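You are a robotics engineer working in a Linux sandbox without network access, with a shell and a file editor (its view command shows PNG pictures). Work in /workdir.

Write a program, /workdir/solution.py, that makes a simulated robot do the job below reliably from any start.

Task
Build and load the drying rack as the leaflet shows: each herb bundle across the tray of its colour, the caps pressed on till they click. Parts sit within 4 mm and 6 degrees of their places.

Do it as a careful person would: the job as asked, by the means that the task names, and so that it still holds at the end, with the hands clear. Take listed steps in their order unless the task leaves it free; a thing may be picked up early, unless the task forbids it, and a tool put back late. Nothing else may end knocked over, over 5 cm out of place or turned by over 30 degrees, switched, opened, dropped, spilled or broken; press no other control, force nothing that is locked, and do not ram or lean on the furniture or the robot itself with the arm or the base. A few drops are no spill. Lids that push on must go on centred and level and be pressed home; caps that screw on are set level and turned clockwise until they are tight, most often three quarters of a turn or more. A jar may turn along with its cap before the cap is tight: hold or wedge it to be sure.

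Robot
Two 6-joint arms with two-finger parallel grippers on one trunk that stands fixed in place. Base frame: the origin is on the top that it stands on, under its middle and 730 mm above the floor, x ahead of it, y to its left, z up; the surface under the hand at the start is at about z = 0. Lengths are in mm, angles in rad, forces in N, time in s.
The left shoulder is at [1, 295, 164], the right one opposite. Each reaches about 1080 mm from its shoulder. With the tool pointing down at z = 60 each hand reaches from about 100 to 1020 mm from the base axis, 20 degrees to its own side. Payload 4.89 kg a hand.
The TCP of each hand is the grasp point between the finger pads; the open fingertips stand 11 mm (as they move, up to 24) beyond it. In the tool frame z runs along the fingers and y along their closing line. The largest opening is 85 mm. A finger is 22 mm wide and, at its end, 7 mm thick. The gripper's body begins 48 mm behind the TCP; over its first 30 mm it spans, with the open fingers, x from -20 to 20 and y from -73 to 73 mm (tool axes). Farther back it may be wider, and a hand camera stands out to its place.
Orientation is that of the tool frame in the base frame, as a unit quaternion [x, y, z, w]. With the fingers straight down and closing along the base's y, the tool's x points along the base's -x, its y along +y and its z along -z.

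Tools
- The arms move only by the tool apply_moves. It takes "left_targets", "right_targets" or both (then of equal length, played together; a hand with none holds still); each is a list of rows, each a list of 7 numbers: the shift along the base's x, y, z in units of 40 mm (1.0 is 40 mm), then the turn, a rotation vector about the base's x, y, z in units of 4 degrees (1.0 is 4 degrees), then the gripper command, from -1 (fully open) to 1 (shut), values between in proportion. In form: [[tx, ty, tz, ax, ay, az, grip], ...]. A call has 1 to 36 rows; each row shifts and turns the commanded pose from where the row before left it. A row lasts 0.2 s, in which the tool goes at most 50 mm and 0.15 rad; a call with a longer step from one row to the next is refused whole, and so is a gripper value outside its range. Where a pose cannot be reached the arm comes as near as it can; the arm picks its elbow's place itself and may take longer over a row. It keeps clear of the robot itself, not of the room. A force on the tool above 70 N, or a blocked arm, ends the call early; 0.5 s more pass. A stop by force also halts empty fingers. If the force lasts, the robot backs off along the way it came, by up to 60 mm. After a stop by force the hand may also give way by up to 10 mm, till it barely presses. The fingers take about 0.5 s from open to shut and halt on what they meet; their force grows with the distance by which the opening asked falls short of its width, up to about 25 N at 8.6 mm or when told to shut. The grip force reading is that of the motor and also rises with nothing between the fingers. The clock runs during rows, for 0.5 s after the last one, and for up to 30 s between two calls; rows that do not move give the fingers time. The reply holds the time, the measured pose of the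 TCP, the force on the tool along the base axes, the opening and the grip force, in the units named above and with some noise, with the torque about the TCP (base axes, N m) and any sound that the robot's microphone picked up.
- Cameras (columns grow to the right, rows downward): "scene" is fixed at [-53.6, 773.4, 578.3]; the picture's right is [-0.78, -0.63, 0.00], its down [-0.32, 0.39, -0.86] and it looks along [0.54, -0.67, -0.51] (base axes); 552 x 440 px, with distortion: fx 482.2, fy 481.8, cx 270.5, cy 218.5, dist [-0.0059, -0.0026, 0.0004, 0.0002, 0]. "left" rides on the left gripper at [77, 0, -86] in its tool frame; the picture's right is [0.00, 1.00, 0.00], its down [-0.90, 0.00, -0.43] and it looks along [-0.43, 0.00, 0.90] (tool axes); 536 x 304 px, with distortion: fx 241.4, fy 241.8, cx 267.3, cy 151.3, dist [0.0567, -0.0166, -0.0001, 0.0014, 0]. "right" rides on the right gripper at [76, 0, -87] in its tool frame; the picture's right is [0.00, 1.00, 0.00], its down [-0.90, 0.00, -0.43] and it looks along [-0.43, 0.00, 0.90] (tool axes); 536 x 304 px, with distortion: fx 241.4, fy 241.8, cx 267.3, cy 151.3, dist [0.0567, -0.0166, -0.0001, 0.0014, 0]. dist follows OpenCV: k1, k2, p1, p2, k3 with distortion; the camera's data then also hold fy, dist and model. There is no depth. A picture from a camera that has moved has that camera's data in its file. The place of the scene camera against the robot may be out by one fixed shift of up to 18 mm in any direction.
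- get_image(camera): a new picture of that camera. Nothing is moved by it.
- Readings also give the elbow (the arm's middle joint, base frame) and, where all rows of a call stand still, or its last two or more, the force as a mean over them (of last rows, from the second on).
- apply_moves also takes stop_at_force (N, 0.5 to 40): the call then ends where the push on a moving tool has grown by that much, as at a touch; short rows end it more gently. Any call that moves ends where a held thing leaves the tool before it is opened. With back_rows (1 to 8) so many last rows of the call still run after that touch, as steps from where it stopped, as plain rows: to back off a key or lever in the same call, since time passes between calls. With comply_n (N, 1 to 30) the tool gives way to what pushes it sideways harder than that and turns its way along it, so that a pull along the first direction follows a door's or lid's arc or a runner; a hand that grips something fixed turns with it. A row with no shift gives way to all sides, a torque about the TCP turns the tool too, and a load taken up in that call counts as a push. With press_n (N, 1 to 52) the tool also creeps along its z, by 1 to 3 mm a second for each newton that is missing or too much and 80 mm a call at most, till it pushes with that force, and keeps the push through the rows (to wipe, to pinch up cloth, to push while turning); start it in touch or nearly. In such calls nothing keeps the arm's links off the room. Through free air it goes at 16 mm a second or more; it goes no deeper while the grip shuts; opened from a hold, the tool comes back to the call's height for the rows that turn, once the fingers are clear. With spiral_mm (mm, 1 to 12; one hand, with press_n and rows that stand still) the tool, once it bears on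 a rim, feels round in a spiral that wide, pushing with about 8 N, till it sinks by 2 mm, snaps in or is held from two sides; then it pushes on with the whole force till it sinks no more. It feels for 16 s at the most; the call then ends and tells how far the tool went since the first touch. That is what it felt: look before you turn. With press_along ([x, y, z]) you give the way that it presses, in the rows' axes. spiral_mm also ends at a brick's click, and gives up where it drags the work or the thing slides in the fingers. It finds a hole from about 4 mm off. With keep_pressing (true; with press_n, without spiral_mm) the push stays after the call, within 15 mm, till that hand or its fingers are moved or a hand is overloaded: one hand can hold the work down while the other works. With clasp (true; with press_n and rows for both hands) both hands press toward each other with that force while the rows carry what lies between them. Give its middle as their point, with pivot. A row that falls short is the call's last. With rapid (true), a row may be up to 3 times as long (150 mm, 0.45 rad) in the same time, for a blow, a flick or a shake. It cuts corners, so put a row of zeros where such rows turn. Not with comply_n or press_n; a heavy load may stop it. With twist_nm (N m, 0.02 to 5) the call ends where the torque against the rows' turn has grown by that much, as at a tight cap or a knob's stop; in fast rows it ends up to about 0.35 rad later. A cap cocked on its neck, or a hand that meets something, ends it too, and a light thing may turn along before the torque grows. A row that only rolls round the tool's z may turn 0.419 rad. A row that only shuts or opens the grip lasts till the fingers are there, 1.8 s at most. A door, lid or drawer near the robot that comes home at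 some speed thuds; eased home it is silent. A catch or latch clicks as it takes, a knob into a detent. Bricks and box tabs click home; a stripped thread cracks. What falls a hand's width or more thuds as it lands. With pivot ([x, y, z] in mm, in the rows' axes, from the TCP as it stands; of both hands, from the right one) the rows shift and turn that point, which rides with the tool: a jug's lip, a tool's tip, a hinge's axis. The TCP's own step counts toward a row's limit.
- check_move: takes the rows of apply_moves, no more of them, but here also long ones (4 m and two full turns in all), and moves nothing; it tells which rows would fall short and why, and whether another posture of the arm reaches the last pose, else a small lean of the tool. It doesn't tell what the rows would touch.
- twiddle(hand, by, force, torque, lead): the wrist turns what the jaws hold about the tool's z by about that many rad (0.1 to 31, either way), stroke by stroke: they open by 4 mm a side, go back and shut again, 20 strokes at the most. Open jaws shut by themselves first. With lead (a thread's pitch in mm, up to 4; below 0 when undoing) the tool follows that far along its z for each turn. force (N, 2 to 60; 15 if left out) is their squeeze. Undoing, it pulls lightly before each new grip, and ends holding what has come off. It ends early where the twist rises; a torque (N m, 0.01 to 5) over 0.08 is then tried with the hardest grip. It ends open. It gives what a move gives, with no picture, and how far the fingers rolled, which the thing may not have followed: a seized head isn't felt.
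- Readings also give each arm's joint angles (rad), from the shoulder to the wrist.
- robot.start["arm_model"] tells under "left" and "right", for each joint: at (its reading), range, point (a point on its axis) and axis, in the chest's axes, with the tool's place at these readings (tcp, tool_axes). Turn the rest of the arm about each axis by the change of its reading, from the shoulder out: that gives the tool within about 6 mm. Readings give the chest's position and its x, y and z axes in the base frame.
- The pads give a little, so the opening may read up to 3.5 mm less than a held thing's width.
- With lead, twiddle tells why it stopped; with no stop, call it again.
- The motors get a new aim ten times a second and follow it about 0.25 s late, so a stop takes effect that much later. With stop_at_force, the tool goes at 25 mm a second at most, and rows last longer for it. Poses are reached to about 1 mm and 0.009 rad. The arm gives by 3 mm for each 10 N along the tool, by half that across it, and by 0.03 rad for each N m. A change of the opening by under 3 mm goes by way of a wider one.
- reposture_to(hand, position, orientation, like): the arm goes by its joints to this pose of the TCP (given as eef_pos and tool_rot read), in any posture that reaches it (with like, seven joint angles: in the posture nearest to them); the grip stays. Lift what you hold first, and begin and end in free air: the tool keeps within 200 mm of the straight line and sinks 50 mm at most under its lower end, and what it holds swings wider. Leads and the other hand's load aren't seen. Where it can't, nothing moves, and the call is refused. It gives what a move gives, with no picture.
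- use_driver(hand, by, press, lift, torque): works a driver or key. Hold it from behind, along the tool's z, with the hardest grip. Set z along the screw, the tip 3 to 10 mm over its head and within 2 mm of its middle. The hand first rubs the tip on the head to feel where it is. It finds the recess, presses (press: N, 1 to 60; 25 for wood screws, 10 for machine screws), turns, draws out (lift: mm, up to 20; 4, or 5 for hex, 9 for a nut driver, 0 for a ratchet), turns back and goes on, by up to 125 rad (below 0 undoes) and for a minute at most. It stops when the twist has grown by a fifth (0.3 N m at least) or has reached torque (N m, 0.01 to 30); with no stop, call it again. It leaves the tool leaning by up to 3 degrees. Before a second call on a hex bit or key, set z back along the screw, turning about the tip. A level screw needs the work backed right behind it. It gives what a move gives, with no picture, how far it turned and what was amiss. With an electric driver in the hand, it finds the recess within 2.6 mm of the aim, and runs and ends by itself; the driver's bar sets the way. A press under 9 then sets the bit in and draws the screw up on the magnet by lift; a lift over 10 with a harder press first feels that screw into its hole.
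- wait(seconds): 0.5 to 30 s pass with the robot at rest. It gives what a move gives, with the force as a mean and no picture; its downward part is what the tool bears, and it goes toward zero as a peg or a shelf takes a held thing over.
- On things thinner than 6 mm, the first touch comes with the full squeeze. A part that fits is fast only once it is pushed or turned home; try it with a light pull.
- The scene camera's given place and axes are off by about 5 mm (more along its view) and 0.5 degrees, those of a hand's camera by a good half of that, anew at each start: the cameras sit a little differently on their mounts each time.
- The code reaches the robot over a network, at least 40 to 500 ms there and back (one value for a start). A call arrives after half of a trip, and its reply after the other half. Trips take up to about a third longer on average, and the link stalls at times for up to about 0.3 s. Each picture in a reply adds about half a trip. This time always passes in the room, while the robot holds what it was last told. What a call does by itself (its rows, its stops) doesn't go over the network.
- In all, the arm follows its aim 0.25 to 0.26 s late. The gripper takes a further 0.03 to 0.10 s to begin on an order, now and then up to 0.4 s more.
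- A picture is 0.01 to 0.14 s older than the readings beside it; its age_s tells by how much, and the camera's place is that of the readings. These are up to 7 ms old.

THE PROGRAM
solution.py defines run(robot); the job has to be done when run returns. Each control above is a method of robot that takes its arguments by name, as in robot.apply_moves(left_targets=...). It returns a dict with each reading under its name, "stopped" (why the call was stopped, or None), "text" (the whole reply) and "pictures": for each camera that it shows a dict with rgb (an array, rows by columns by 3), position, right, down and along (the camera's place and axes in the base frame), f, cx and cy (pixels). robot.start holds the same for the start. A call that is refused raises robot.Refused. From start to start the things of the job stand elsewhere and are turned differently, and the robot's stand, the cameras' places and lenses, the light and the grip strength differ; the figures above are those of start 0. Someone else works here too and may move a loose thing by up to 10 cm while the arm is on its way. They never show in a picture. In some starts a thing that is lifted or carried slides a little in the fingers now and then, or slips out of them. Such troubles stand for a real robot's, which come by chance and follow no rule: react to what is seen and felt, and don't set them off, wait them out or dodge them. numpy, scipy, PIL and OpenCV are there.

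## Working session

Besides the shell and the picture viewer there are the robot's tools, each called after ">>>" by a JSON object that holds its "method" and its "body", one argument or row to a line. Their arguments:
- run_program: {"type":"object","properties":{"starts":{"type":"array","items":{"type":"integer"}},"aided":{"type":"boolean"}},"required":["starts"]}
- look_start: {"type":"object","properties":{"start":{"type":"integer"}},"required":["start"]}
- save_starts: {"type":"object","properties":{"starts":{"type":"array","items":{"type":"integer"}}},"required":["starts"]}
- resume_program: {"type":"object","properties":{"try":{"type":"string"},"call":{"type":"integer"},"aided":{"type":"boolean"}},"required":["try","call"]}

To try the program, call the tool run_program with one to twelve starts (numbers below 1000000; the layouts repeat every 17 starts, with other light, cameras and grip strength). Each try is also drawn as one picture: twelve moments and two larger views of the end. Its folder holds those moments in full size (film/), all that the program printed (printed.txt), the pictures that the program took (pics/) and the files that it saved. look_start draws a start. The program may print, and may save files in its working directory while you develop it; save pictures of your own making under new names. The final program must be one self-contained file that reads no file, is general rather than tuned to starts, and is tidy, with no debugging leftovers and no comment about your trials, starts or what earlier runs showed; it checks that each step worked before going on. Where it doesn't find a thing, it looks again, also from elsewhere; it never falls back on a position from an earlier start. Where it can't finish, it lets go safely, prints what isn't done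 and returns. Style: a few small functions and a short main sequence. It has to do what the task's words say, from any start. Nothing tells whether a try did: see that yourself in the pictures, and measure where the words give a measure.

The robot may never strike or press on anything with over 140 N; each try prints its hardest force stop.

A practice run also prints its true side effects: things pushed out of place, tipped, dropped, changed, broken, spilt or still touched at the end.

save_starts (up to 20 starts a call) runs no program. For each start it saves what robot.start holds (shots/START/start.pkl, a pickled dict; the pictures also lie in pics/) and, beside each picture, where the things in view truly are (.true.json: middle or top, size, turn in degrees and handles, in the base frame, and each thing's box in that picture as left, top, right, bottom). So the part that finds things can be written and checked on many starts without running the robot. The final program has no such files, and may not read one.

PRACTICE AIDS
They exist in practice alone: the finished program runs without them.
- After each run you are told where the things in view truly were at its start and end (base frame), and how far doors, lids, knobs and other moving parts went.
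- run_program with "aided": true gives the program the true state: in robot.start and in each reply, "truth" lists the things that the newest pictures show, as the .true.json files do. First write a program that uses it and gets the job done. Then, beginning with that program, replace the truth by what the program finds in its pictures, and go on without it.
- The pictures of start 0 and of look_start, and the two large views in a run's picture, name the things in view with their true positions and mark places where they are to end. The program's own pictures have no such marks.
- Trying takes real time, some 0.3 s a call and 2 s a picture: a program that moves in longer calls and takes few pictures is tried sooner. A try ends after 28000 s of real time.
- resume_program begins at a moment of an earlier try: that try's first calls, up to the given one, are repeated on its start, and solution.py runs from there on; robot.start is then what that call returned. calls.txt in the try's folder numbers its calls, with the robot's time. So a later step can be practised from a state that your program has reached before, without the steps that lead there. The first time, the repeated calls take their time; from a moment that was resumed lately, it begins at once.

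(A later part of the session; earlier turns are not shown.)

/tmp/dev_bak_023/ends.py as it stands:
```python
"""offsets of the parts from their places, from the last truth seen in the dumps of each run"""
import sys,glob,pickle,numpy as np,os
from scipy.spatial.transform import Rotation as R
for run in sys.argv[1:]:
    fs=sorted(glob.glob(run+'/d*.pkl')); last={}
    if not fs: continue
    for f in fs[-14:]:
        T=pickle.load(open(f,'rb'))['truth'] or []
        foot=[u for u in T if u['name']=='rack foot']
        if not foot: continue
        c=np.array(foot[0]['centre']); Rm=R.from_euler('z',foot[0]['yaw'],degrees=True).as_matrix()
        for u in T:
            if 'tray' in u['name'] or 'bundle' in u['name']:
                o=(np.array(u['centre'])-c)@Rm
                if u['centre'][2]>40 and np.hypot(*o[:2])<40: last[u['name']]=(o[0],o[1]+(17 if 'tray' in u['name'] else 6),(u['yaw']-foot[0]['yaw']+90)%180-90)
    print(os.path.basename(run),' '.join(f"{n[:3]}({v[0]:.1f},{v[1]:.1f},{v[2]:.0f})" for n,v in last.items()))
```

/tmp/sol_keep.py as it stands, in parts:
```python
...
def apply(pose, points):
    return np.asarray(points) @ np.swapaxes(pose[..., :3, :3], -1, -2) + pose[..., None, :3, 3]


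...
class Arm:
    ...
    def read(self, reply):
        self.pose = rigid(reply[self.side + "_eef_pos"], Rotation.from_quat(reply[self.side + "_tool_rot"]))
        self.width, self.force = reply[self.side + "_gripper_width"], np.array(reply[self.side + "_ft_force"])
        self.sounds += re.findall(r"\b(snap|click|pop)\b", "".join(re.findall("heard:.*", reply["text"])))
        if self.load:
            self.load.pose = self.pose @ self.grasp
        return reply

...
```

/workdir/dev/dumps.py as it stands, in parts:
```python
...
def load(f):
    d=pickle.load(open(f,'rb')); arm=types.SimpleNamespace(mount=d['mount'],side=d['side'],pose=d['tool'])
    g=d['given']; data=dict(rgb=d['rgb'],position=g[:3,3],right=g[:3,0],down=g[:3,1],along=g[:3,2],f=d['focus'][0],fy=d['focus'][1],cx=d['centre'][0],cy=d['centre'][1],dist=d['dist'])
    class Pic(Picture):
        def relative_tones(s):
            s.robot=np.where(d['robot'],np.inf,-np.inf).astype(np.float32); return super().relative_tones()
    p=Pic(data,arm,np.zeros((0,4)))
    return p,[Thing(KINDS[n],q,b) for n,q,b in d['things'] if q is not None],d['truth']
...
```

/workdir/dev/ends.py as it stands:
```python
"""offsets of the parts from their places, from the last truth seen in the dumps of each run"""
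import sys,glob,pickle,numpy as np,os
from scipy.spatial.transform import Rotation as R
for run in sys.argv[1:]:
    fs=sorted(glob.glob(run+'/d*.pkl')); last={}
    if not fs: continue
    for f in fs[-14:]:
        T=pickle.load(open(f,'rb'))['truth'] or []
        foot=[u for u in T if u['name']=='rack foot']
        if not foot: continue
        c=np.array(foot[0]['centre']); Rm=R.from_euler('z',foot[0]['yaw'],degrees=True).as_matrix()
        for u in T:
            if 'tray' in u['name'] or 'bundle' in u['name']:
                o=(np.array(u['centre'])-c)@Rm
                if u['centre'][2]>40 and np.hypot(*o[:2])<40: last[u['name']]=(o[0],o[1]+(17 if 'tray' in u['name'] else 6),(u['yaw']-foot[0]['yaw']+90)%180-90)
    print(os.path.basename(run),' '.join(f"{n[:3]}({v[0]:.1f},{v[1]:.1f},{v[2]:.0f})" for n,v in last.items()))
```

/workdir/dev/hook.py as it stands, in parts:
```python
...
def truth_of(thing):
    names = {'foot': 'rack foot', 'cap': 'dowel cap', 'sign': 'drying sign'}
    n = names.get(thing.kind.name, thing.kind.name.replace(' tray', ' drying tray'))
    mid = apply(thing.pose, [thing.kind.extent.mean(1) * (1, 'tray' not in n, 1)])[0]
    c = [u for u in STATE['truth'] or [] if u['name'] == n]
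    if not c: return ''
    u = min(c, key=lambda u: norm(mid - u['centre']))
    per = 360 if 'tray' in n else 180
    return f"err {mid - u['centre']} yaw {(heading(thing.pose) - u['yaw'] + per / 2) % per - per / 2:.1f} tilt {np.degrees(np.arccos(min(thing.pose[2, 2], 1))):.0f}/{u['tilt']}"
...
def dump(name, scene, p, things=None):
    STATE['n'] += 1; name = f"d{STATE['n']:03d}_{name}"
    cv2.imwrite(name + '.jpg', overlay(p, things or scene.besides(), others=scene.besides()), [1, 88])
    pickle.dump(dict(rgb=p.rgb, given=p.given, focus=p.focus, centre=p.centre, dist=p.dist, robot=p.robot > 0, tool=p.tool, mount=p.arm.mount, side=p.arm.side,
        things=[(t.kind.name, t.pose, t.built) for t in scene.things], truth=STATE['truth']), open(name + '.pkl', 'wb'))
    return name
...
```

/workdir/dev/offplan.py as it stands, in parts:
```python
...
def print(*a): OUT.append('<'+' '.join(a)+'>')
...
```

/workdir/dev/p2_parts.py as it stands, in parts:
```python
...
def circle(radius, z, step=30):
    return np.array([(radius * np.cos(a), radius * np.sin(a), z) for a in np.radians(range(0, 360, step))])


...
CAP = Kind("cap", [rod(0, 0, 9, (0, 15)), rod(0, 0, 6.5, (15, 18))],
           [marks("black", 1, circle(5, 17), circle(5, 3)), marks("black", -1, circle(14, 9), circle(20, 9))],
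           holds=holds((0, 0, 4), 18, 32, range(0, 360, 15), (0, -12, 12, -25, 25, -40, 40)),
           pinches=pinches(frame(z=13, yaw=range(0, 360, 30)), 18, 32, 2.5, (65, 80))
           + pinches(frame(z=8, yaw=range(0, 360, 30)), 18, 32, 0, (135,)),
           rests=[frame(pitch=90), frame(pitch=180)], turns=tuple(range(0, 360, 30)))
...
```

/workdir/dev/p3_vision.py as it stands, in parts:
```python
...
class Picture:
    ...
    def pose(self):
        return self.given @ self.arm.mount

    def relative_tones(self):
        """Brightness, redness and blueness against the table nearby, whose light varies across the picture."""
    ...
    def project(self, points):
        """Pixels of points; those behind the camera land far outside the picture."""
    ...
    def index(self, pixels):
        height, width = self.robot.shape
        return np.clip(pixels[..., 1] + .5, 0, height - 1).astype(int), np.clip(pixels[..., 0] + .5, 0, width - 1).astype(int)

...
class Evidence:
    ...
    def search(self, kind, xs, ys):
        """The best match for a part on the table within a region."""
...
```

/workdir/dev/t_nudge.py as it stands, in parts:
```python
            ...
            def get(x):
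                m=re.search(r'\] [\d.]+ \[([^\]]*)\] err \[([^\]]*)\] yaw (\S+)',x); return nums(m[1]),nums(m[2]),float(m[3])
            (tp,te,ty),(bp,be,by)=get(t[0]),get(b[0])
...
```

```bash
cd /workdir/dev; export OMP_NUM_THREADS=1 OPENBLAS_NUM_THREADS=1; cat > /tmp/t2.py <<'E'
exec(open('/workdir/dev/views.py').read())
np.set_printoptions(precision=2)
rows=[]
for log in sorted(glob.glob('/workdir/runs/0[12]*/log.txt')):
    run=os.path.dirname(log)
    if int(os.path.basename(run)[:3])<15: continue
    for l in open(log):
        m=re.search(r'find cap 1 (OK|NO) (\[.*?\]) ([\d.]+) .*(d\d+_find)',l)
        if not m: continue
        try: p,things,T=load(f'{run}/{m[4]}.pkl')
        except Exception as e: continue
        x,y=map(float,re.findall(r'\[([^\]]*)\]',l)[2].split()[:2])
        cap=min([t for t in things if t.kind is CAP],key=lambda t:norm(t.pose[:2,3]-(x,y)))
        there=any(u['name']=='dowel cap' and norm(cap.middle-u['centre'])<5 for u in T)
        tones=p.relative_tones(); r,c=p.index(p.project(apply(cap.pose,np.vstack([circle(4,17,60),circle(4,9,60)]))))
        rows.append((os.path.basename(run),m[4],m[1],there,eval(m[2]),float(m[3]),np.median(tones[r,c],0),np.median(p.rgb[r,c],0),cap.pose))
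pickle.dump(rows,open('/tmp/close.pkl','wb'))
A=np.array([r[6] for r in rows if r[3]]); print(len(A),np.percentile(A,[1,5,25,50,75,95,99],axis=0))
for r in rows:
    if not r[3] or r[4][0]<.45: print(*r[:8])
E
python3 /tmp/t2.py | head -70
```

```text
141 [[-2.07 -0.13  0.23]
 [-1.84 -0.05  0.3 ]
 [-1.5   0.01  0.35]
 [-1.41  0.04  0.41]
 [-1.32  0.06  0.47]
 [-1.09  0.1   0.55]
 [-0.73  0.13  0.62]]
015_start10 d009_find OK False [0.78, 0.75] 0.73 [-1.53  0.07  0.37] [22.5 16.  10. ]
015_start10 d010_find OK False [0.56, 0.75] 0.71 [-1.47  0.14  0.34] [28.  19.5 12.5]
015_start10 d012_find OK False [0.63, 0.71] 0.72 [-1.41  0.06  0.51] [24.5 18.5 14. ]
015_start12 d010_find OK False [0.81, 0.71] 0.81 [-1.37  0.05  0.48] [28.  25.5 22.5]
015_start12 d014_find OK False [0.78, 0.75] 0.78 [-1.54  0.05  0.32] [27.5 25.  21.5]
015_start14 d001_find OK True [0.36, 0.42] 0.59 [-1.4   0.04  0.38] [25. 23. 21.]
015_start15 d012_find OK False [0.84, 0.71] 0.68 [-1.53  0.04  0.33] [26.5 23.  17. ]
015_start15 d016_find OK False [0.82, 0.71] 0.68 [-1.52  0.09  0.49] [22.  18.5 14.5]
015_start16 d011_find OK False [0.95, 0.75] 0.56 [-1.41 -0.01  0.43] [22.  22.5 18. ]
015_start16 d013_find OK False [0.92, 0.75] 0.58 [-1.39  0.01  0.49] [24. 26. 22.]
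015_start2 d009_find OK False [0.65, 0.62] 0.65 [-1.49  0.09  0.38] [26. 20. 14.]
015_start2 d013_find OK False [0.79, 0.75] 0.67 [-1.53  0.11  0.38] [24.5 19.5 14. ]
015_start21 d014_find OK False [0.68, 0.79] 0.71 [-1.55  0.11  0.35] [22.  17.5 12.5]
015_start21 d016_find OK False [0.7, 0.79] 0.72 [-1.48  0.05  0.32] [22.5 18.5 13. ]
015_start6 d012_find OK False [0.69, 0.62] 0.67 [-1.4   0.02  0.36] [29.  28.5 25. ]
015_start6 d014_find OK False [0.87, 0.75] 0.7 [-1.59  0.02  0.23] [27. 25. 19.]
015_start8 d009_find OK False [0.92, 0.75] 0.53 [-1.4   0.03  0.4 ] [28. 24. 19.]
015_start8 d013_find OK False [0.9, 0.75] 0.49 [-1.35  0.03  0.52] [25.  22.5 19. ]
015_start9 d011_find OK False [0.7, 0.79] 0.83 [-1.46  0.08  0.42] [25.5 22.  17. ]
015_start9 d015_find OK False [0.83, 0.62] 0.83 [-1.18  0.01  0.45] [36.  35.  32.5]
017_start11 d002_find OK False [0.68, 0.62] 0.68 [-1.46  0.04  0.38] [25.  22.5 18.5]
017_start6 d001_find OK False [0.68, 0.62] 0.64 [-1.4   0.02  0.35] [31.5 28.5 24.5]
017_start6 d007_find OK False [0.78, 0.62] 0.68 [-1.61  0.05  0.26] [28.  25.5 20. ]
018_start0 d013_find OK False [0.77, 0.71] 0.63 [-1.37  0.03  0.38] [26.  24.  19.5]
018_start0 d019_find OK False [0.78, 0.71] 0.67 [-1.64  0.05  0.27] [21.5 17.5 12. ]
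018_start12 d010_find OK False [0.81, 0.75] 0.78 [-1.31  0.06  0.44] [32.5 29.  25. ]
018_start12 d016_find NO True [0.31, 0.79] 0.86 [-0.67 -0.01  0.42] [80.5 85.5 89.5]
018_start12 d022_find NO False [-0.09, 0.83] 0.13 [-0.23  0.05  0.49] [83.5 59.5 41. ]
018_start14 d001_find NO True [0.13, 0.33] 0.6 [-1.67  0.05  0.26] [20.5 20.  16. ]
018_start14 d017_find NO False [-0.02, 0.71] 0.05 [-0.02  0.   -0.01] [126. 100.  52.]
018_start15 d012_find OK False [0.86, 0.75] 0.68 [-1.55  0.07  0.36] [27.5 24.  19. ]
018_start15 d016_find OK False [0.66, 0.79] 0.71 [-1.62  0.06  0.48] [18.  16.  12.5]
018_start16 d038_find OK False [0.71, 0.71] 0.54 [-1.18 -0.07  0.51] [24.5 29.  29.5]
018_start16 d040_find OK False [0.95, 0.75] 0.59 [-1.43 -0.01  0.49] [20.5 22.5 19. ]
018_start16 d044_find OK True [0.27, 0.71] 0.63 [-0.75 -0.15  0.63] [38.  50.  57.5]
018_start6 d011_find OK False [0.87, 0.75] 0.67 [-1.47  0.02  0.36] [27. 26. 21.]
018_start6 d013_find OK False [0.77, 0.62] 0.67 [-1.58  0.03  0.24] [27.  25.  19.5]
019_start12 d012_find OK False [0.81, 0.75] 0.8 [-1.34  0.06  0.45] [31.  28.5 25. ]
019_start12 d014_find OK False [0.77, 0.71] 0.8 [-1.51  0.05  0.33] [29.5 27.5 24. ]
019_start12 d016_find OK True [0.29, 0.79] 0.87 [-0.72  0.    0.43] [78.5 82.  85.5]
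019_start14 d001_find OK True [0.23, 0.42] 0.57 [-1.58  0.04  0.31] [23.5 21.5 18. ]
019_start16 d011_find OK False [0.95, 0.75] 0.6 [-1.43 -0.01  0.5 ] [21. 23. 20.]
019_start16 d013_find OK False [0.96, 0.75] 0.56 [-1.36 -0.    0.45] [22.5 24.  19.5]
019_start5 d009_find OK False [0.79, 0.71] 0.71 [-1.48  0.04  0.38] [22. 20. 18.]
019_start5 d013_find OK False [0.77, 0.62] 0.69 [-1.31  0.05  0.48] [25.5 23.  21. ]
019_start6 d011_find OK False [0.85, 0.62] 0.66 [-1.5   0.04  0.34] [27.  25.5 20. ]
019_start6 d013_find OK False [0.81, 0.75] 0.65 [-1.56  0.04  0.28] [28.  26.  20.5]
019_start7 d015_find OK False [0.75, 0.71] 0.85 [-1.37  0.05  0.34] [39.5 35.5 30.5]
019_start9 d009_find OK False [0.64, 0.79] 0.83 [-1.48  0.05  0.37] [25.  21.5 15.5]
019_start9 d021_find OK True [0.42, 0.58] 0.56 [-1.33 -0.02  0.34] [30.5 29.  25. ]
019_start9 d034_find OK True [0.18, 0.79] 0.79 [-1.69  0.08  0.11] [26.5 19.  11. ]
019_start9 d039_find OK False [0.83, 0.62] 0.83 [-1.16  0.01  0.46] [32.5 32.  28. ]
022_start17 d019_find OK False [0.89, 0.75] 0.65 [-1.39  0.03  0.33] [36.5 34.  29. ]
022_start18 d009_find OK False [0.79, 0.75] 0.71 [-1.44  0.06  0.44] [22.5 20.  17.5]
022_start18 d011_find OK False [0.75, 0.71] 0.75 [-1.55  0.02  0.45] [17.5 15.5 13. ]
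022_start18 d015_find OK False [0.85, 0.62] 0.68 [-1.48  0.03  0.42] [17.  15.  12.5]
022_start19 d009_find OK False [0.71, 0.75] 0.76 [-1.57  0.06  0.37] [19. 14. 11.]
022_start19 d011_find OK False [0.81, 0.71] 0.78 [-1.53  0.07  0.36] [25.5 20.  17. ]
022_start19 d015_find NO False [-0.05, 0.33] 0.18 [0.28 0.02 0.56] [107.   95.5  82. ]
022_start23 d013_find OK False [0.79, 0.71] 0.8 [-1.67  0.04  0.31] [20. 19. 16.]
022_start25 d015_find OK False [0.85, 0.79] 0.57 [-1.38  0.04  0.61] [19.  19.  15.5]
022_start27 d009_find OK False [0.95, 0.75] 0.84 [-1.41 -0.02  0.37] [29.  31.5 28.5]
022_start27 d011_find OK False [0.84, 0.62] 0.84 [-1.31 -0.02  0.42] [30. 33. 30.]
```

```bash
cd /workdir/runs; for r in 023_*; do echo "== $r"; grep "PRINT" $r/log.txt | cut -c1-120 | uniq -c | head -8; done; python3 ../dev/ends.py 023_*; grep -h "shift held" 023_*/log.txt | head -3;  grep -h " home " 023_*/log.txt | head -3; tail -n 22 ../solution.py | head -5; grep -n "shift held\|home " ../dev/hook*.py | cut -c1-400
```

```text
== 023_start34
      1 [343 683s] PRINT Trying again: the cap was not found
      1 [500 978s] PRINT Trying again: the yellow tray is not where it was
      1 [824 1576s] PRINT The rack is built and loaded.
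== 023_start37
      1 [682 1178s] PRINT The rack is built and loaded.
== 023_start39
      1 [670 1240s] PRINT The rack is built and loaded.
== 023_start40
      1 [232 417s] PRINT Trying again: the fingers did not get the cap
      1 [713 1212s] PRINT The rack is built and loaded.
== 023_start41
      1 [676 1149s] PRINT The rack is built and loaded.
== 023_start43
      1 [299 549s] PRINT Trying again: the cap was not found
      1 [411 740s] PRINT Trying again: the cap was not found
      1 [523 935s] PRINT Trying again: the cap was not found
      1 [635 1130s] PRINT Trying again: the cap was not found
      1 [747 1326s] PRINT Trying again: the cap was not found
      1 [859 1520s] PRINT Trying again: the cap was not found
      1 [971 1715s] PRINT Trying again: the cap was not found
      1 [1083 1910s] PRINT Not finished, because the cap was not found. Not in place: green tray, yellow tray, red tray, purple 
== 023_start44
      1 [760 1194s] PRINT The rack is built and loaded.
== 023_start45
      1 [122 220s] PRINT Trying again: the ladder side slipped out of the fingers
      1 [389 593s] PRINT Trying again: the ladder side does not go in
      1 [653 946s] PRINT Trying again: the ladder side does not go in
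      1 [935 1410s] PRINT Trying again: the green tray is not where it was
      1 [1157 1805s] PRINT Trying again: the yellow tray is not where it was
      1 [1474 2297s] PRINT The rack is built and loaded.
== 023_start46
      1 [730 1122s] PRINT The rack is built and loaded.
== 023_start47
      1 [676 1259s] PRINT The rack is built and loaded.
== 023_start48
      1 [62 133s] PRINT Trying again: the cap is not where it was
      1 [232 425s] PRINT Trying again: the cap is not where it was
      1 [389 692s] PRINT Trying again: the cap is not where it was
      1 [546 959s] PRINT Trying again: the cap is not where it was
      1 [703 1227s] PRINT Trying again: the cap is not where it was
      1 [880 1516s] PRINT Trying again: something is under the cap
      1 [921 1600s] PRINT Trying again: the cap is not where it was
      1 [1011 1743s] PRINT Not finished, because the cap is not where it was. Not in place: green tray, yellow tray, red tray, p
== 023_start55
      1 [127 272s] PRINT Trying again: the fingers did not get the top rail
      1 [823 1578s] PRINT The rack is built and loaded.
023_start34 gre(-0.2,-0.7,0) min(-0.5,0.9,0) yel(-1.1,-0.4,0) cha(-0.1,-1.3,0) red(0.1,0.2,-1) ros(-0.8,-0.0,-1) pur(0.5,-2.0,0) lav(-0.1,-1.3,-1)
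023_start37 gre(-0.3,0.0,0) min(0.9,3.0,-1) yel(-0.3,0.0,0) cha(-0.1,1.0,-1) red(-0.3,0.0,0) ros(-1.1,1.0,0) pur(-0.3,1.0,0) lav(0.9,1.0,0)
023_start39 gre(-0.1,-1.1,0) min(-0.4,-0.1,1) yel(-0.2,-0.1,0) cha(0.6,0.0,1) red(-1.2,-0.2,0) ros(-1.4,-0.2,-1) pur(-0.3,0.9,0) lav(-0.5,0.9,1)
023_start40 gre(1.4,0.6,0) min(1.3,2.2,0) yel(1.4,0.6,0) cha(1.0,0.0,1) red(1.1,1.5,1) ros(1.0,0.0,0) pur(1.1,1.5,0) lav(1.0,0.0,-1)
023_start41 gre(-1.1,-1.2,0) min(0.7,-1.0,0) yel(-1.2,-0.2,0) cha(-1.4,-0.2,-1) red(-1.3,0.8,0) ros(-1.4,-0.2,0) pur(-1.2,-0.2,0) lav(-1.5,0.8,-1)
023_start43 
023_start44 gre(0.7,-0.1,1) min(2.0,1.4,1) yel(1.1,-1.0,1) cha(-0.8,0.2,0) red(1.1,-1.0,1) ros(0.9,-1.2,1) pur(1.1,-1.0,1) lav(0.9,-1.2,1)
023_start45 gre(0.4,-0.1,0) min(-0.0,-1.1,0) yel(-0.6,-0.3,0) cha(-1.3,0.8,-2) red(0.4,-0.1,-1) ros(2.1,-1.8,0) pur(-0.7,0.7,0) lav(-0.4,1.9,0)
023_start46 gre(-1.2,-0.2,0) min(0.5,1.0,1) yel(-1.3,0.8,0) cha(-1.7,2.8,0) red(0.8,-0.0,-1) ros(1.7,-0.9,0) pur(-1.2,-0.2,0) lav(-1.5,0.8,-1)
023_start47 gre(0.4,-0.0,1) min(-0.2,-1.0,0) yel(0.4,1.0,1) cha(1.8,0.9,1) red(1.4,0.9,1) ros(1.8,-0.1,1) pur(0.5,2.0,1) lav(1.8,0.9,1)
023_start48 
023_start55 gre(0.1,-1.0,0) min(-0.3,1.0,0) yel(0.1,-1.0,0) cha(0.7,-0.0,1) red(1.1,-1.1,0) ros(1.6,-1.1,0) pur(0.1,-0.0,0) lav(0.7,-0.0,0)
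def _touch(r, pre, arm, pose, force):
    if arm.load: log('  touch', force, r, vals(inv(SC['s'].foot.pose) @ arm.load.pose) if SC['s'].foot.pose is not None else '', arm.force, arm.width)
    elif r: log('  touch0', force, r, (arm.pose - pose)[:3, 3], arm.force, arm.width)
wrap(Arm, 'touch', _touch)
wrap(Scene, '__init__', lambda r, pre, scene, robot: SC.update(s=scene))
```

```bash
cd /workdir/runs; grep -n "reply" 023_start37/log.txt | grep -v "touch\|grown" | cut -c1-330 | head -20; grep -n -i "force\|70" 023_start37/calls.txt | grep -i stop | head
```

```text
57:[178 351s]    reply: heard: snap
65:[198 387s]    reply: heard: snap
73:[223 426s]    reply: heard: snap
81:[245 460s]    reply: heard: snap
171:[622 1085s]    reply: stopped in row 1 (right hand): the force on the tool passed its limit at 70 N (the readings are from after the stop); the commanded pose is now the measured one
```

```bash
cd /workdir/runs; sed -n 158,182p 023_start37/log.txt | cut -c1-260; sed -n 610,628p 023_start37/calls.txt
```

```text
[571 995s]   find purple tray 1 OK [0.81, 0.78] 0.15 [ 109.2  165.3    0.  -105.2] err [ 1.2 -1.7  0. ] yaw -0.2 tilt 0/0 d049_find
[576 1004s]   grasp purple tray left [ 11.7  55.   31.9 180.  -30.  180. ] w 6.1
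[582 1017s]   touch 3 True [  62.8 -158.4    0.3  -15.5   -0.1   -0.2] [0.3 0.6 0.2] 6.1
[589 1034s]   find lavender bundle 1 OK [0.61, 1.0] 0.15 [ 442.7 -414.6    0.   -76.4] err [-0.3  1.4  0. ] yaw 0.6 tilt 0/0 d050_find
[594 1042s]   grasp lavender bundle right [  0.    0.   26.5 180.    0.  180. ] w 32.2
[599 1048s]   find purple tray 1 OK [0.6, 0.74] 0.23 [ 370.5 -146.5    0.   -15.2] err [ 0.5  0.5 -0. ] yaw -0.2 tilt 0/0 d051_find
[601 1053s]   touch 3 True [  66.6 -146.7    4.1  -16.4   -0.1    0. ] [0.  0.1 1.4] 32.2
[603 1056s]   touch 9 False [  78.4 -151.6    5.7  -15.9    0.    -0. ] [-1.1  0.6  0.3] 32.2
[605 1058s]   touch 3 True [  71.1 -148.8    4.1  -15.9   -0.1    0. ] [ 0.3 -0.1  0.4] 32.2
[611 1065s]   find purple tray 1 OK [0.82, 0.96] 0.35 [ 376.7 -147.6    0.   -15.3] err [-0.3  0.4  0. ] yaw -0.3 tilt 0/0 d052_find
[611 1065s]   find lavender bundle 1 OK [0.6, 1.0] 0.35 [ 378.8 -137.2    4.   -15.1] err [-1.2  0.8  0. ] yaw -0.1 tilt 0/0 d053_find
[614 1073s]   rack 0.69 [ 0.2 -0.1 -0.2] err [0. 1. 0.] yaw -0.2 tilt 0/0 d054_rack
[617 1077s]   find purple tray 1 OK [0.86, 0.93] 0.34 [ 376.3 -147.4    0.   -15.1] err [-0.7  0.6  0. ] yaw -0.1 tilt 0/0 d055_find
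[622 1085s]    reply: stopped in row 1 (right hand): the force on the tool passed its limit at 70 N (the readings are from after the stop); the commanded pose is now the measured one
[622 1085s]   grasp purple tray right [  -0.   -54.9   26.1  -90.    12.  -180. ] w 15.4
[627 1093s]   load 0.49 [ 0.6  2.1 -2.  -0.3  0.  -0. ] err [ 0.   2.4 -1.3] yaw -0.3 tilt 0/0 w 15.4 d056_load
[629 1100s]   touch 2 False [ -0.9 -31.5 181.3  -0.    0.3   0.1] [-0.2  0.9 -0.9] 15.4
[630 1101s]   touch 3 False [ -0.8 -31.2 170.8  -0.1  -0.4  -0. ] [-0.4  0.3  0.4] 15.4
[639 1114s]   grasp purple tray right [  -0.   -61.3   27.9  -90.    26.  -180. ] w 16.0
[640 1116s]   touch 5 False [  0.8 -11.8 173.1  -0.5  -0.2  -0.1] [-0.1 -2.1  0.3] 16.0
[647 1123s]   rack 0.72 [-0.2  0.2  0. ] err [-0.2  1.2  0. ] yaw -0.2 tilt 0/0 d057_rack
[647 1123s] STATE 647_mount_sign
[653 1135s]   find sign 1 OK  0.77 [437.5 302.5  21.    0.1] err [-0.5 -0.5  0. ] yaw 0.1 tilt 0/0 d058_find
[658 1143s]   grasp sign left [  0.    0.   67.5 180.    0.  180. ] w 7.9
[664 1152s]   rack 0.52 [ 0.6 -1.   0.1] err [0.4 0.3 0. ] yaw -0.1 tilt 0/0 
610 1065.4 s apply_moves
611 1065.7 s get_image
612 1066.2 s check_move
613 1072.8 s apply_moves
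614 1073.0 s get_image
615 1073.6 s check_move
616 1077.2 s apply_moves
617 1077.4 s get_image
618 1079.0 s apply_moves
619 1080.8 s apply_moves
620 1083.1 s apply_moves
621 1084.3 s apply_moves
622 1085.4 s apply_moves
623 1085.7 s get_image
624 1088.4 s apply_moves
625 1088.7 s check_move
626 1092.8 s apply_moves
627 1093.1 s get_image
628 1094.5 s apply_moves
```

```bash
cd /workdir/runs; grep -n -B14 -A6 "tray is not where" 023_start34/log.txt 023_start45/log.txt | cut -d/ -f2 | cut -c1-200
```

```text
log.txt-103-[433 842s]   find green tray 1 OK [0.84, 0.93] 0.32 [ 261.  -212.4    0.  -170.6] err [-2.  -0.4  0. ] yaw -0.6 tilt 0
log.txt-104-[439 853s]   grasp green tray right [  -0.   -57.3   26.5  -90.    18.  -180. ] w 15.8
log.txt-105-[446 877s]   load 0.62 [-0.3  1.1 -3.9  0.1 -0.  -4.2] err [-0.5  2.7 -3.8] yaw -0.7 tilt 4
log.txt-106-[449 886s]   touch 2 False [ -0.  -32.5  56.1   0.1   0.    0. ] [ 0.3 -0.5 -0.5] 15.8
log.txt-107-[450 887s]   touch 3 False [  0.5 -31.5  44.6   0.1   0.    0. ] [ 0.1 -0.4 -0.8] 15.8
log.txt-108-[459 901s]   grasp green tray right [  -0.   -61.3   27.9  -90.    26.  -180. ] w 15.9
log.txt-109-[460 903s]   touch 5 False [ -0.3 -13.   47.5   0.1   0.1   0.1] [0.6 0.8 0.1] 15.9
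log.txt-110-[469 914s]   rack 0.58 [-0.1  0.3 -0.1] err [-1.5 -0.   0. ] yaw -0.1 tilt 0
log.txt-111-[476 925s]   grasp green tray right [  -0.   -61.3   27.9  -90.    26.  -180. ] w 15.6
log.txt-112-[477 926s]   touch 5 False [ -0.2 -12.1  47.6  -0.1  -0.1  -0.2] [ 1.1 -1.8  0.6] 15.6
log.txt-113-[484 935s]   rack 0.61 [-0.5  3.5 -0.1] err [-1.   0.2  0. ] yaw -0.1 tilt 0
log.txt-114-[484 935s] STATE 484_load_tray_yellow
log.txt-115-[489 961s]   find yellow tray 1 OK [0.72, 0.76] 0.36 [ 250.4  349.3    0.  -170.7] err [0.4 0.3 0. ] yaw 0.3 tilt 0
log.txt-116-[497 974s]   grasp yellow tray left [ -61.     6.    29.5   90.     0.  -180. ] w 5.9
log.txt:117:[500 978s] PRINT Trying again: the yellow tray is not where it was
log.txt-118-[530 1030s]   rack 0.69 [ 1.4 -0.5 -0.2] err [0.5 0.1 0. ] yaw -0.3 tilt 0
log.txt-119-[530 1030s]   find yellow tray 8 OK [0.79, 1.0] 0.41 [ 249.   349.4    0.  -171.2] err [-1.   0.4  0. ] yaw -0.2 tilt 0
log.txt-120-[533 1044s]   find yellow tray 1 OK [0.86, 1.0] 0.53 [ 250.2  350.     0.  -170.9] err [0.2 1.  0. ] yaw 0.1 tilt 0
log.txt-121-[539 1055s]   grasp yellow tray left [-61.    6.   29.5 -90.    0.  180. ] w 6.0
log.txt-122-[546 1072s]   touch 3 True [-188.   228.7    0.1   -4.4   -0.1   -0.2] [ 0.6 -0.2 -0.2] 6.0
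log.txt-123-[553 1087s]   find chamomile bundle 1 OK [0.61, 1.0] 0.53 [ 627.1 -337.1    0.    23.5] err [-0.9 -1.1  0. ] yaw 0.5 tilt 0
--
log.txt-194-[887 1330s]   load 0.63 [-0.1  0.  -0.1  0.  -0.5  0. ] err [ 0.8  0.1 -0.8] yaw 0.8 tilt 0
log.txt-195-[891 1336s]    reply: heard: snap
log.txt-196-[891 1336s]   touch 3 True [ -71.7  -34.   224.  -180.    -0.4   -0. ] [-0.6  0.1 -1.3] 17.8
log.txt-197-[893 1339s] STATE 893_mount_cap
log.txt-198-[898 1350s]   find cap 1 OK [0.54, 0.79] 0.89 [ 204.7 -399.9    0.  -158.4] err [-234.3 -292.9 -225. ] yaw -32.4 tilt 0
log.txt-199-[905 1360s]   grasp cap right [ -8.6   5.   29.9 150.   25.  180. ] w 17.9
log.txt-200-[912 1377s]   rack 0.72 [ 1.5 -0.1  0.3] err [-0.5  1.4  0. ] yaw -0.4 tilt 0
log.txt-201-[912 1377s]   load 0.59 [-0.2 -0.  -0.7 -0.   0.2  0.1] err [-139.7   21.1   23.6] yaw 35.3 tilt 0
log.txt-202-[917 1384s]   touch 3 True [ 70.8 -33.9 226.1  29.7   0.2   0.1] [-0.1 -0.9  2. ] 17.9
log.txt-203-[918 1385s]    reply: heard: snap
log.txt-204-[918 1385s]   touch 6 True [ 70.8 -33.9 225.3  29.8   0.3  -0.1] [-0.4 -0.3 -1.3] 17.9
log.txt-205-[920 1388s] STATE 920_load_tray_green
log.txt-206-[924 1396s]   find green tray 1 OK [0.71, 0.84] 0.24 [ 223.9 -274.4    0.  -129.3] err [-0.1  1.6  0. ] yaw -0.3 tilt 0
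log.txt-207-[932 1406s]   grasp green tray right [ -61.     6.    29.5   90.     0.  -180. ] w 6.1
log.txt:208:[935 1410s] PRINT Trying again: the green tray is not where it was
log.txt-209-[961 1452s]   rack 0.72 [-0.8  0.4  0.3] err [0.3 0.8 0. ] yaw -0.1 tilt 0
log.txt-210-[961 1452s]   find green tray 7 OK [0.82, 1.0] 0.24 [ 224.8 -273.6    0.  -129.4] err [ 0.8  1.4 -0. ] yaw -0.4 tilt 0
log.txt-211-[966 1484s]   find green tray 1 OK [0.85, 1.0] 0.34 [ 224.6 -274.1    0.  -129.3] err [ 0.6  0.9 -0. ] yaw -0.3 tilt 0
log.txt-212-[972 1493s]   grasp green tray right [-61.    6.   29.5 -90.    0.  180. ] w 6.0
log.txt-213-[981 1505s]   touch 3 True [182.3 125.1  -0.3  12.6   0.   -0.2] [-0.2 -0.1  1. ] 6.0
log.txt-214-[987 1516s]   find mint bundle 1 OK [0.94, 1.0] 0.34 [ 478.8 -587.     0.  -107.3] err [0.8 3.  0. ] yaw 0.7 tilt 0
--
log.txt-240-[1086 1680s]   find yellow tray 1 OK [0.84, 0.84] 0.35 [264.7 239.2   0.  175.5] err [ 0.7  0.2 -0. ] yaw 0.5 tilt 0
log.txt-241-[1094 1690s]   grasp yellow tray left [  0.   55.   29.5 180.    0.  180. ] w 5.8
log.txt-242-[1104 1713s]   touch 3 True [ -23.5 -433.    -0.4  -17.4   -0.1   -0.1] [-0.3 -0.1 -0.5] 5.8
log.txt-243-[1111 1728s]   find chamomile bundle 1 OK [0.72, 1.0] 0.35 [ 397.9 -292.1    0.    10.6] err [1.9 1.9 0. ] yaw 0.6 tilt 0
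log.txt-244-[1116 1736s]   grasp chamomile bundle right [  6.1   0.   28.5 180.  -15.  180. ] w 32.2
log.txt-245-[1122 1751s]   find yellow tray 1 OK [0.51, 0.64] 0.53 [456.9 362.1   0.  153.9] err [-0.1  0.1  0. ] yaw -0.1 tilt 0
log.txt-246-[1127 1759s]   touch 3 True [ -17.7 -422.7    4.3  161.9    0.     0. ] [0.2 0.1 0.4] 32.1
log.txt-247-[1129 1761s]   touch 9 False [ -30.5 -419.1    6.3  161.9    0.     0. ] [1.3 0.1 0.1] 32.1
log.txt-248-[1131 1763s]   touch 3 False [ -23.5 -422.3    4.2  162.4   -0.    -0. ] [0.2 0.8 0. ] 32.1
log.txt-249-[1137 1769s]   find yellow tray 1 OK [0.62, 0.97] 0.6 [457.7 362.9   0.  154.3] err [-0.3  0.9 -0. ] yaw 0.3 tilt 0
log.txt-250-[1137 1769s]   find chamomile bundle 1 OK [0.55, 1.0] 0.6 [455.4 353.    4.  -25.1] err [ 1.4  1.  -0. ] yaw -0.1 tilt 0
log.txt-251-[1144 1787s]   rack 0.63 [-0.2  0.2 -0.1] err [ 0.2 -0.2  0. ] yaw -0.4 tilt 0
log.txt-252-[1147 1792s]   find yellow tray 1 OK [0.8, 0.93] 0.44 [457.9 361.4   0.  154.4] err [-0.1 -0.6 -0. ] yaw 0.4 tilt 0
log.txt-253-[1154 1802s]   grasp yellow tray left [  -0.   -57.3   26.5  -90.    18.  -180. ] w 16.2
log.txt:254:[1157 1805s] PRINT Trying again: the yellow tray is not where it was
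log.txt-255-[1184 1848s]   rack 0.75 [ 0.2 -0.7  0. ] err [0.1 0.5 0. ] yaw -0.4 tilt 0
log.txt-256-[1184 1848s]   find yellow tray 7 OK [0.76, 1.0] 0.28 [458.1 361.4   0.  154.3] err [ 0.1  0.4 -0. ] yaw 0.3 tilt 0
log.txt-257-[1184 1848s]   find chamomile bundle 7 OK [0.89, 1.0] 0.28 [456.6 351.3   4.  -25.2] err [ 2.6  0.3 -0. ] yaw 0.8 tilt 0
log.txt-258-[1187 1858s]   find chamomile bundle 1 OK [0.76, 0.92] 0.28 [455.8 350.8   4.  -25.6] err [ 1.8 -0.2  0. ] yaw 0.4 tilt 0
log.txt-259-[1194 1868s]   grasp chamomile bundle left [  0.    0.   26.5 180.    0.  180. ] w 31.8
log.txt-260-[1199 1872s]   find yellow tray 1 OK [0.52, 0.76] 0.33 [457.4 360.9   0.  153.9] err [-0.6 -0.1 -0. ] yaw -0.1 tilt 0
```

```bash
cd /workdir/runs; ls 023_start37/pics | grep -E "^(61|62)"; python3 - <<'E'
import cv2,glob,numpy as np
fs=['023_start37/d055_find.jpg',glob.glob('023_start37/pics/624_*.png')[0]]
fs+=[glob.glob(p)[0] for p in ('023_start34/pics/499_*.png','023_start45/pics/934_*.png','023_start45/pics/1156_*.png','023_start45/pics/1148_*.png')]
ims=[cv2.resize(cv2.imread(f),(750,425)) for f in fs]
cv2.imwrite('/tmp/m.png',np.vstack([np.hstack(ims[i:i+2]) for i in (0,2,4)]))
E
grep -l "passed its limit" */log.txt | while read f; do echo $f $(grep -A1 "passed its limit" $f | grep -v "passed its" | cut -c1-110 | head -3); done
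```

```text
617_right.json
617_right.png
622_left.json
622_left.png
628_left.json
628_left.png
015_start6/log.txt [615 993s] PRINT Not finished: the fingers did not get the mint bundle
023_start37/log.txt [622 1085s] grasp purple tray right [ -0. -54.9 26.1 -90. 12. -180. ] w 15.4Traceback (most recent call last):
  File "<stdin>", line 2, in <module>
IndexError: list index out of range
```

View /tmp/m.png

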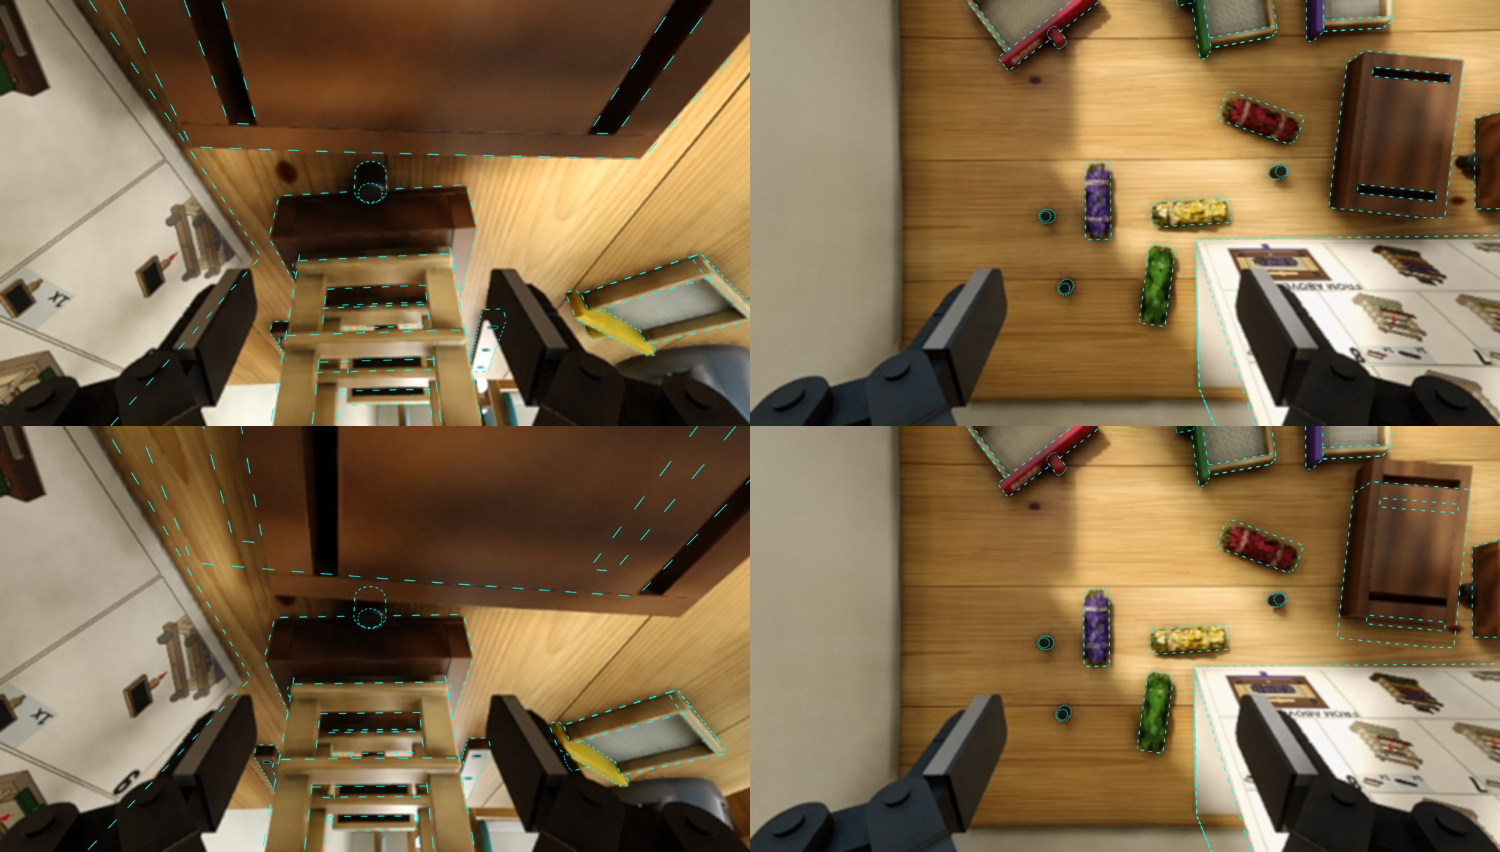

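```bash
cd /workdir/runs; cat > ../dev/callpic.py <<'E'
import glob,os
def callpic(run,call):
    """the picture file of a get_image call"""
    gets=[int(l.split()[0]) for l in open(run+'/calls.txt') if 'get_image' in l]
    fs=sorted((f for f in glob.glob(run+'/pics/*.png') if not os.path.basename(f).startswith('000')),key=lambda f:int(os.path.basename(f).split('_')[0]))
    assert len(gets)==len(fs),(len(gets),len(fs))
    return dict(zip(gets,fs))[call]
E
python3 - <<'E'
import cv2,glob,numpy as np,sys
sys.path.insert(0,'../dev'); from callpic import *
fs=['023_start37/d055_find.jpg',callpic('023_start37',623),callpic('023_start34',498),callpic('023_start45',933),callpic('023_start45',1155),callpic('023_start45',1147)]
print(fs)
ims=[cv2.resize(cv2.imread(f),(750,425)) for f in fs]
cv2.imwrite('/tmp/m.png',np.vstack([np.hstack(ims[i:i+2]) for i in (0,2,4)]))
E
```

```text
['023_start37/d055_find.jpg', '023_start37/pics/676_right.png', '023_start34/pics/549_left.png', '023_start45/pics/991_right.png', '023_start45/pics/1217_left.png', '023_start45/pics/1209_left.png']
```

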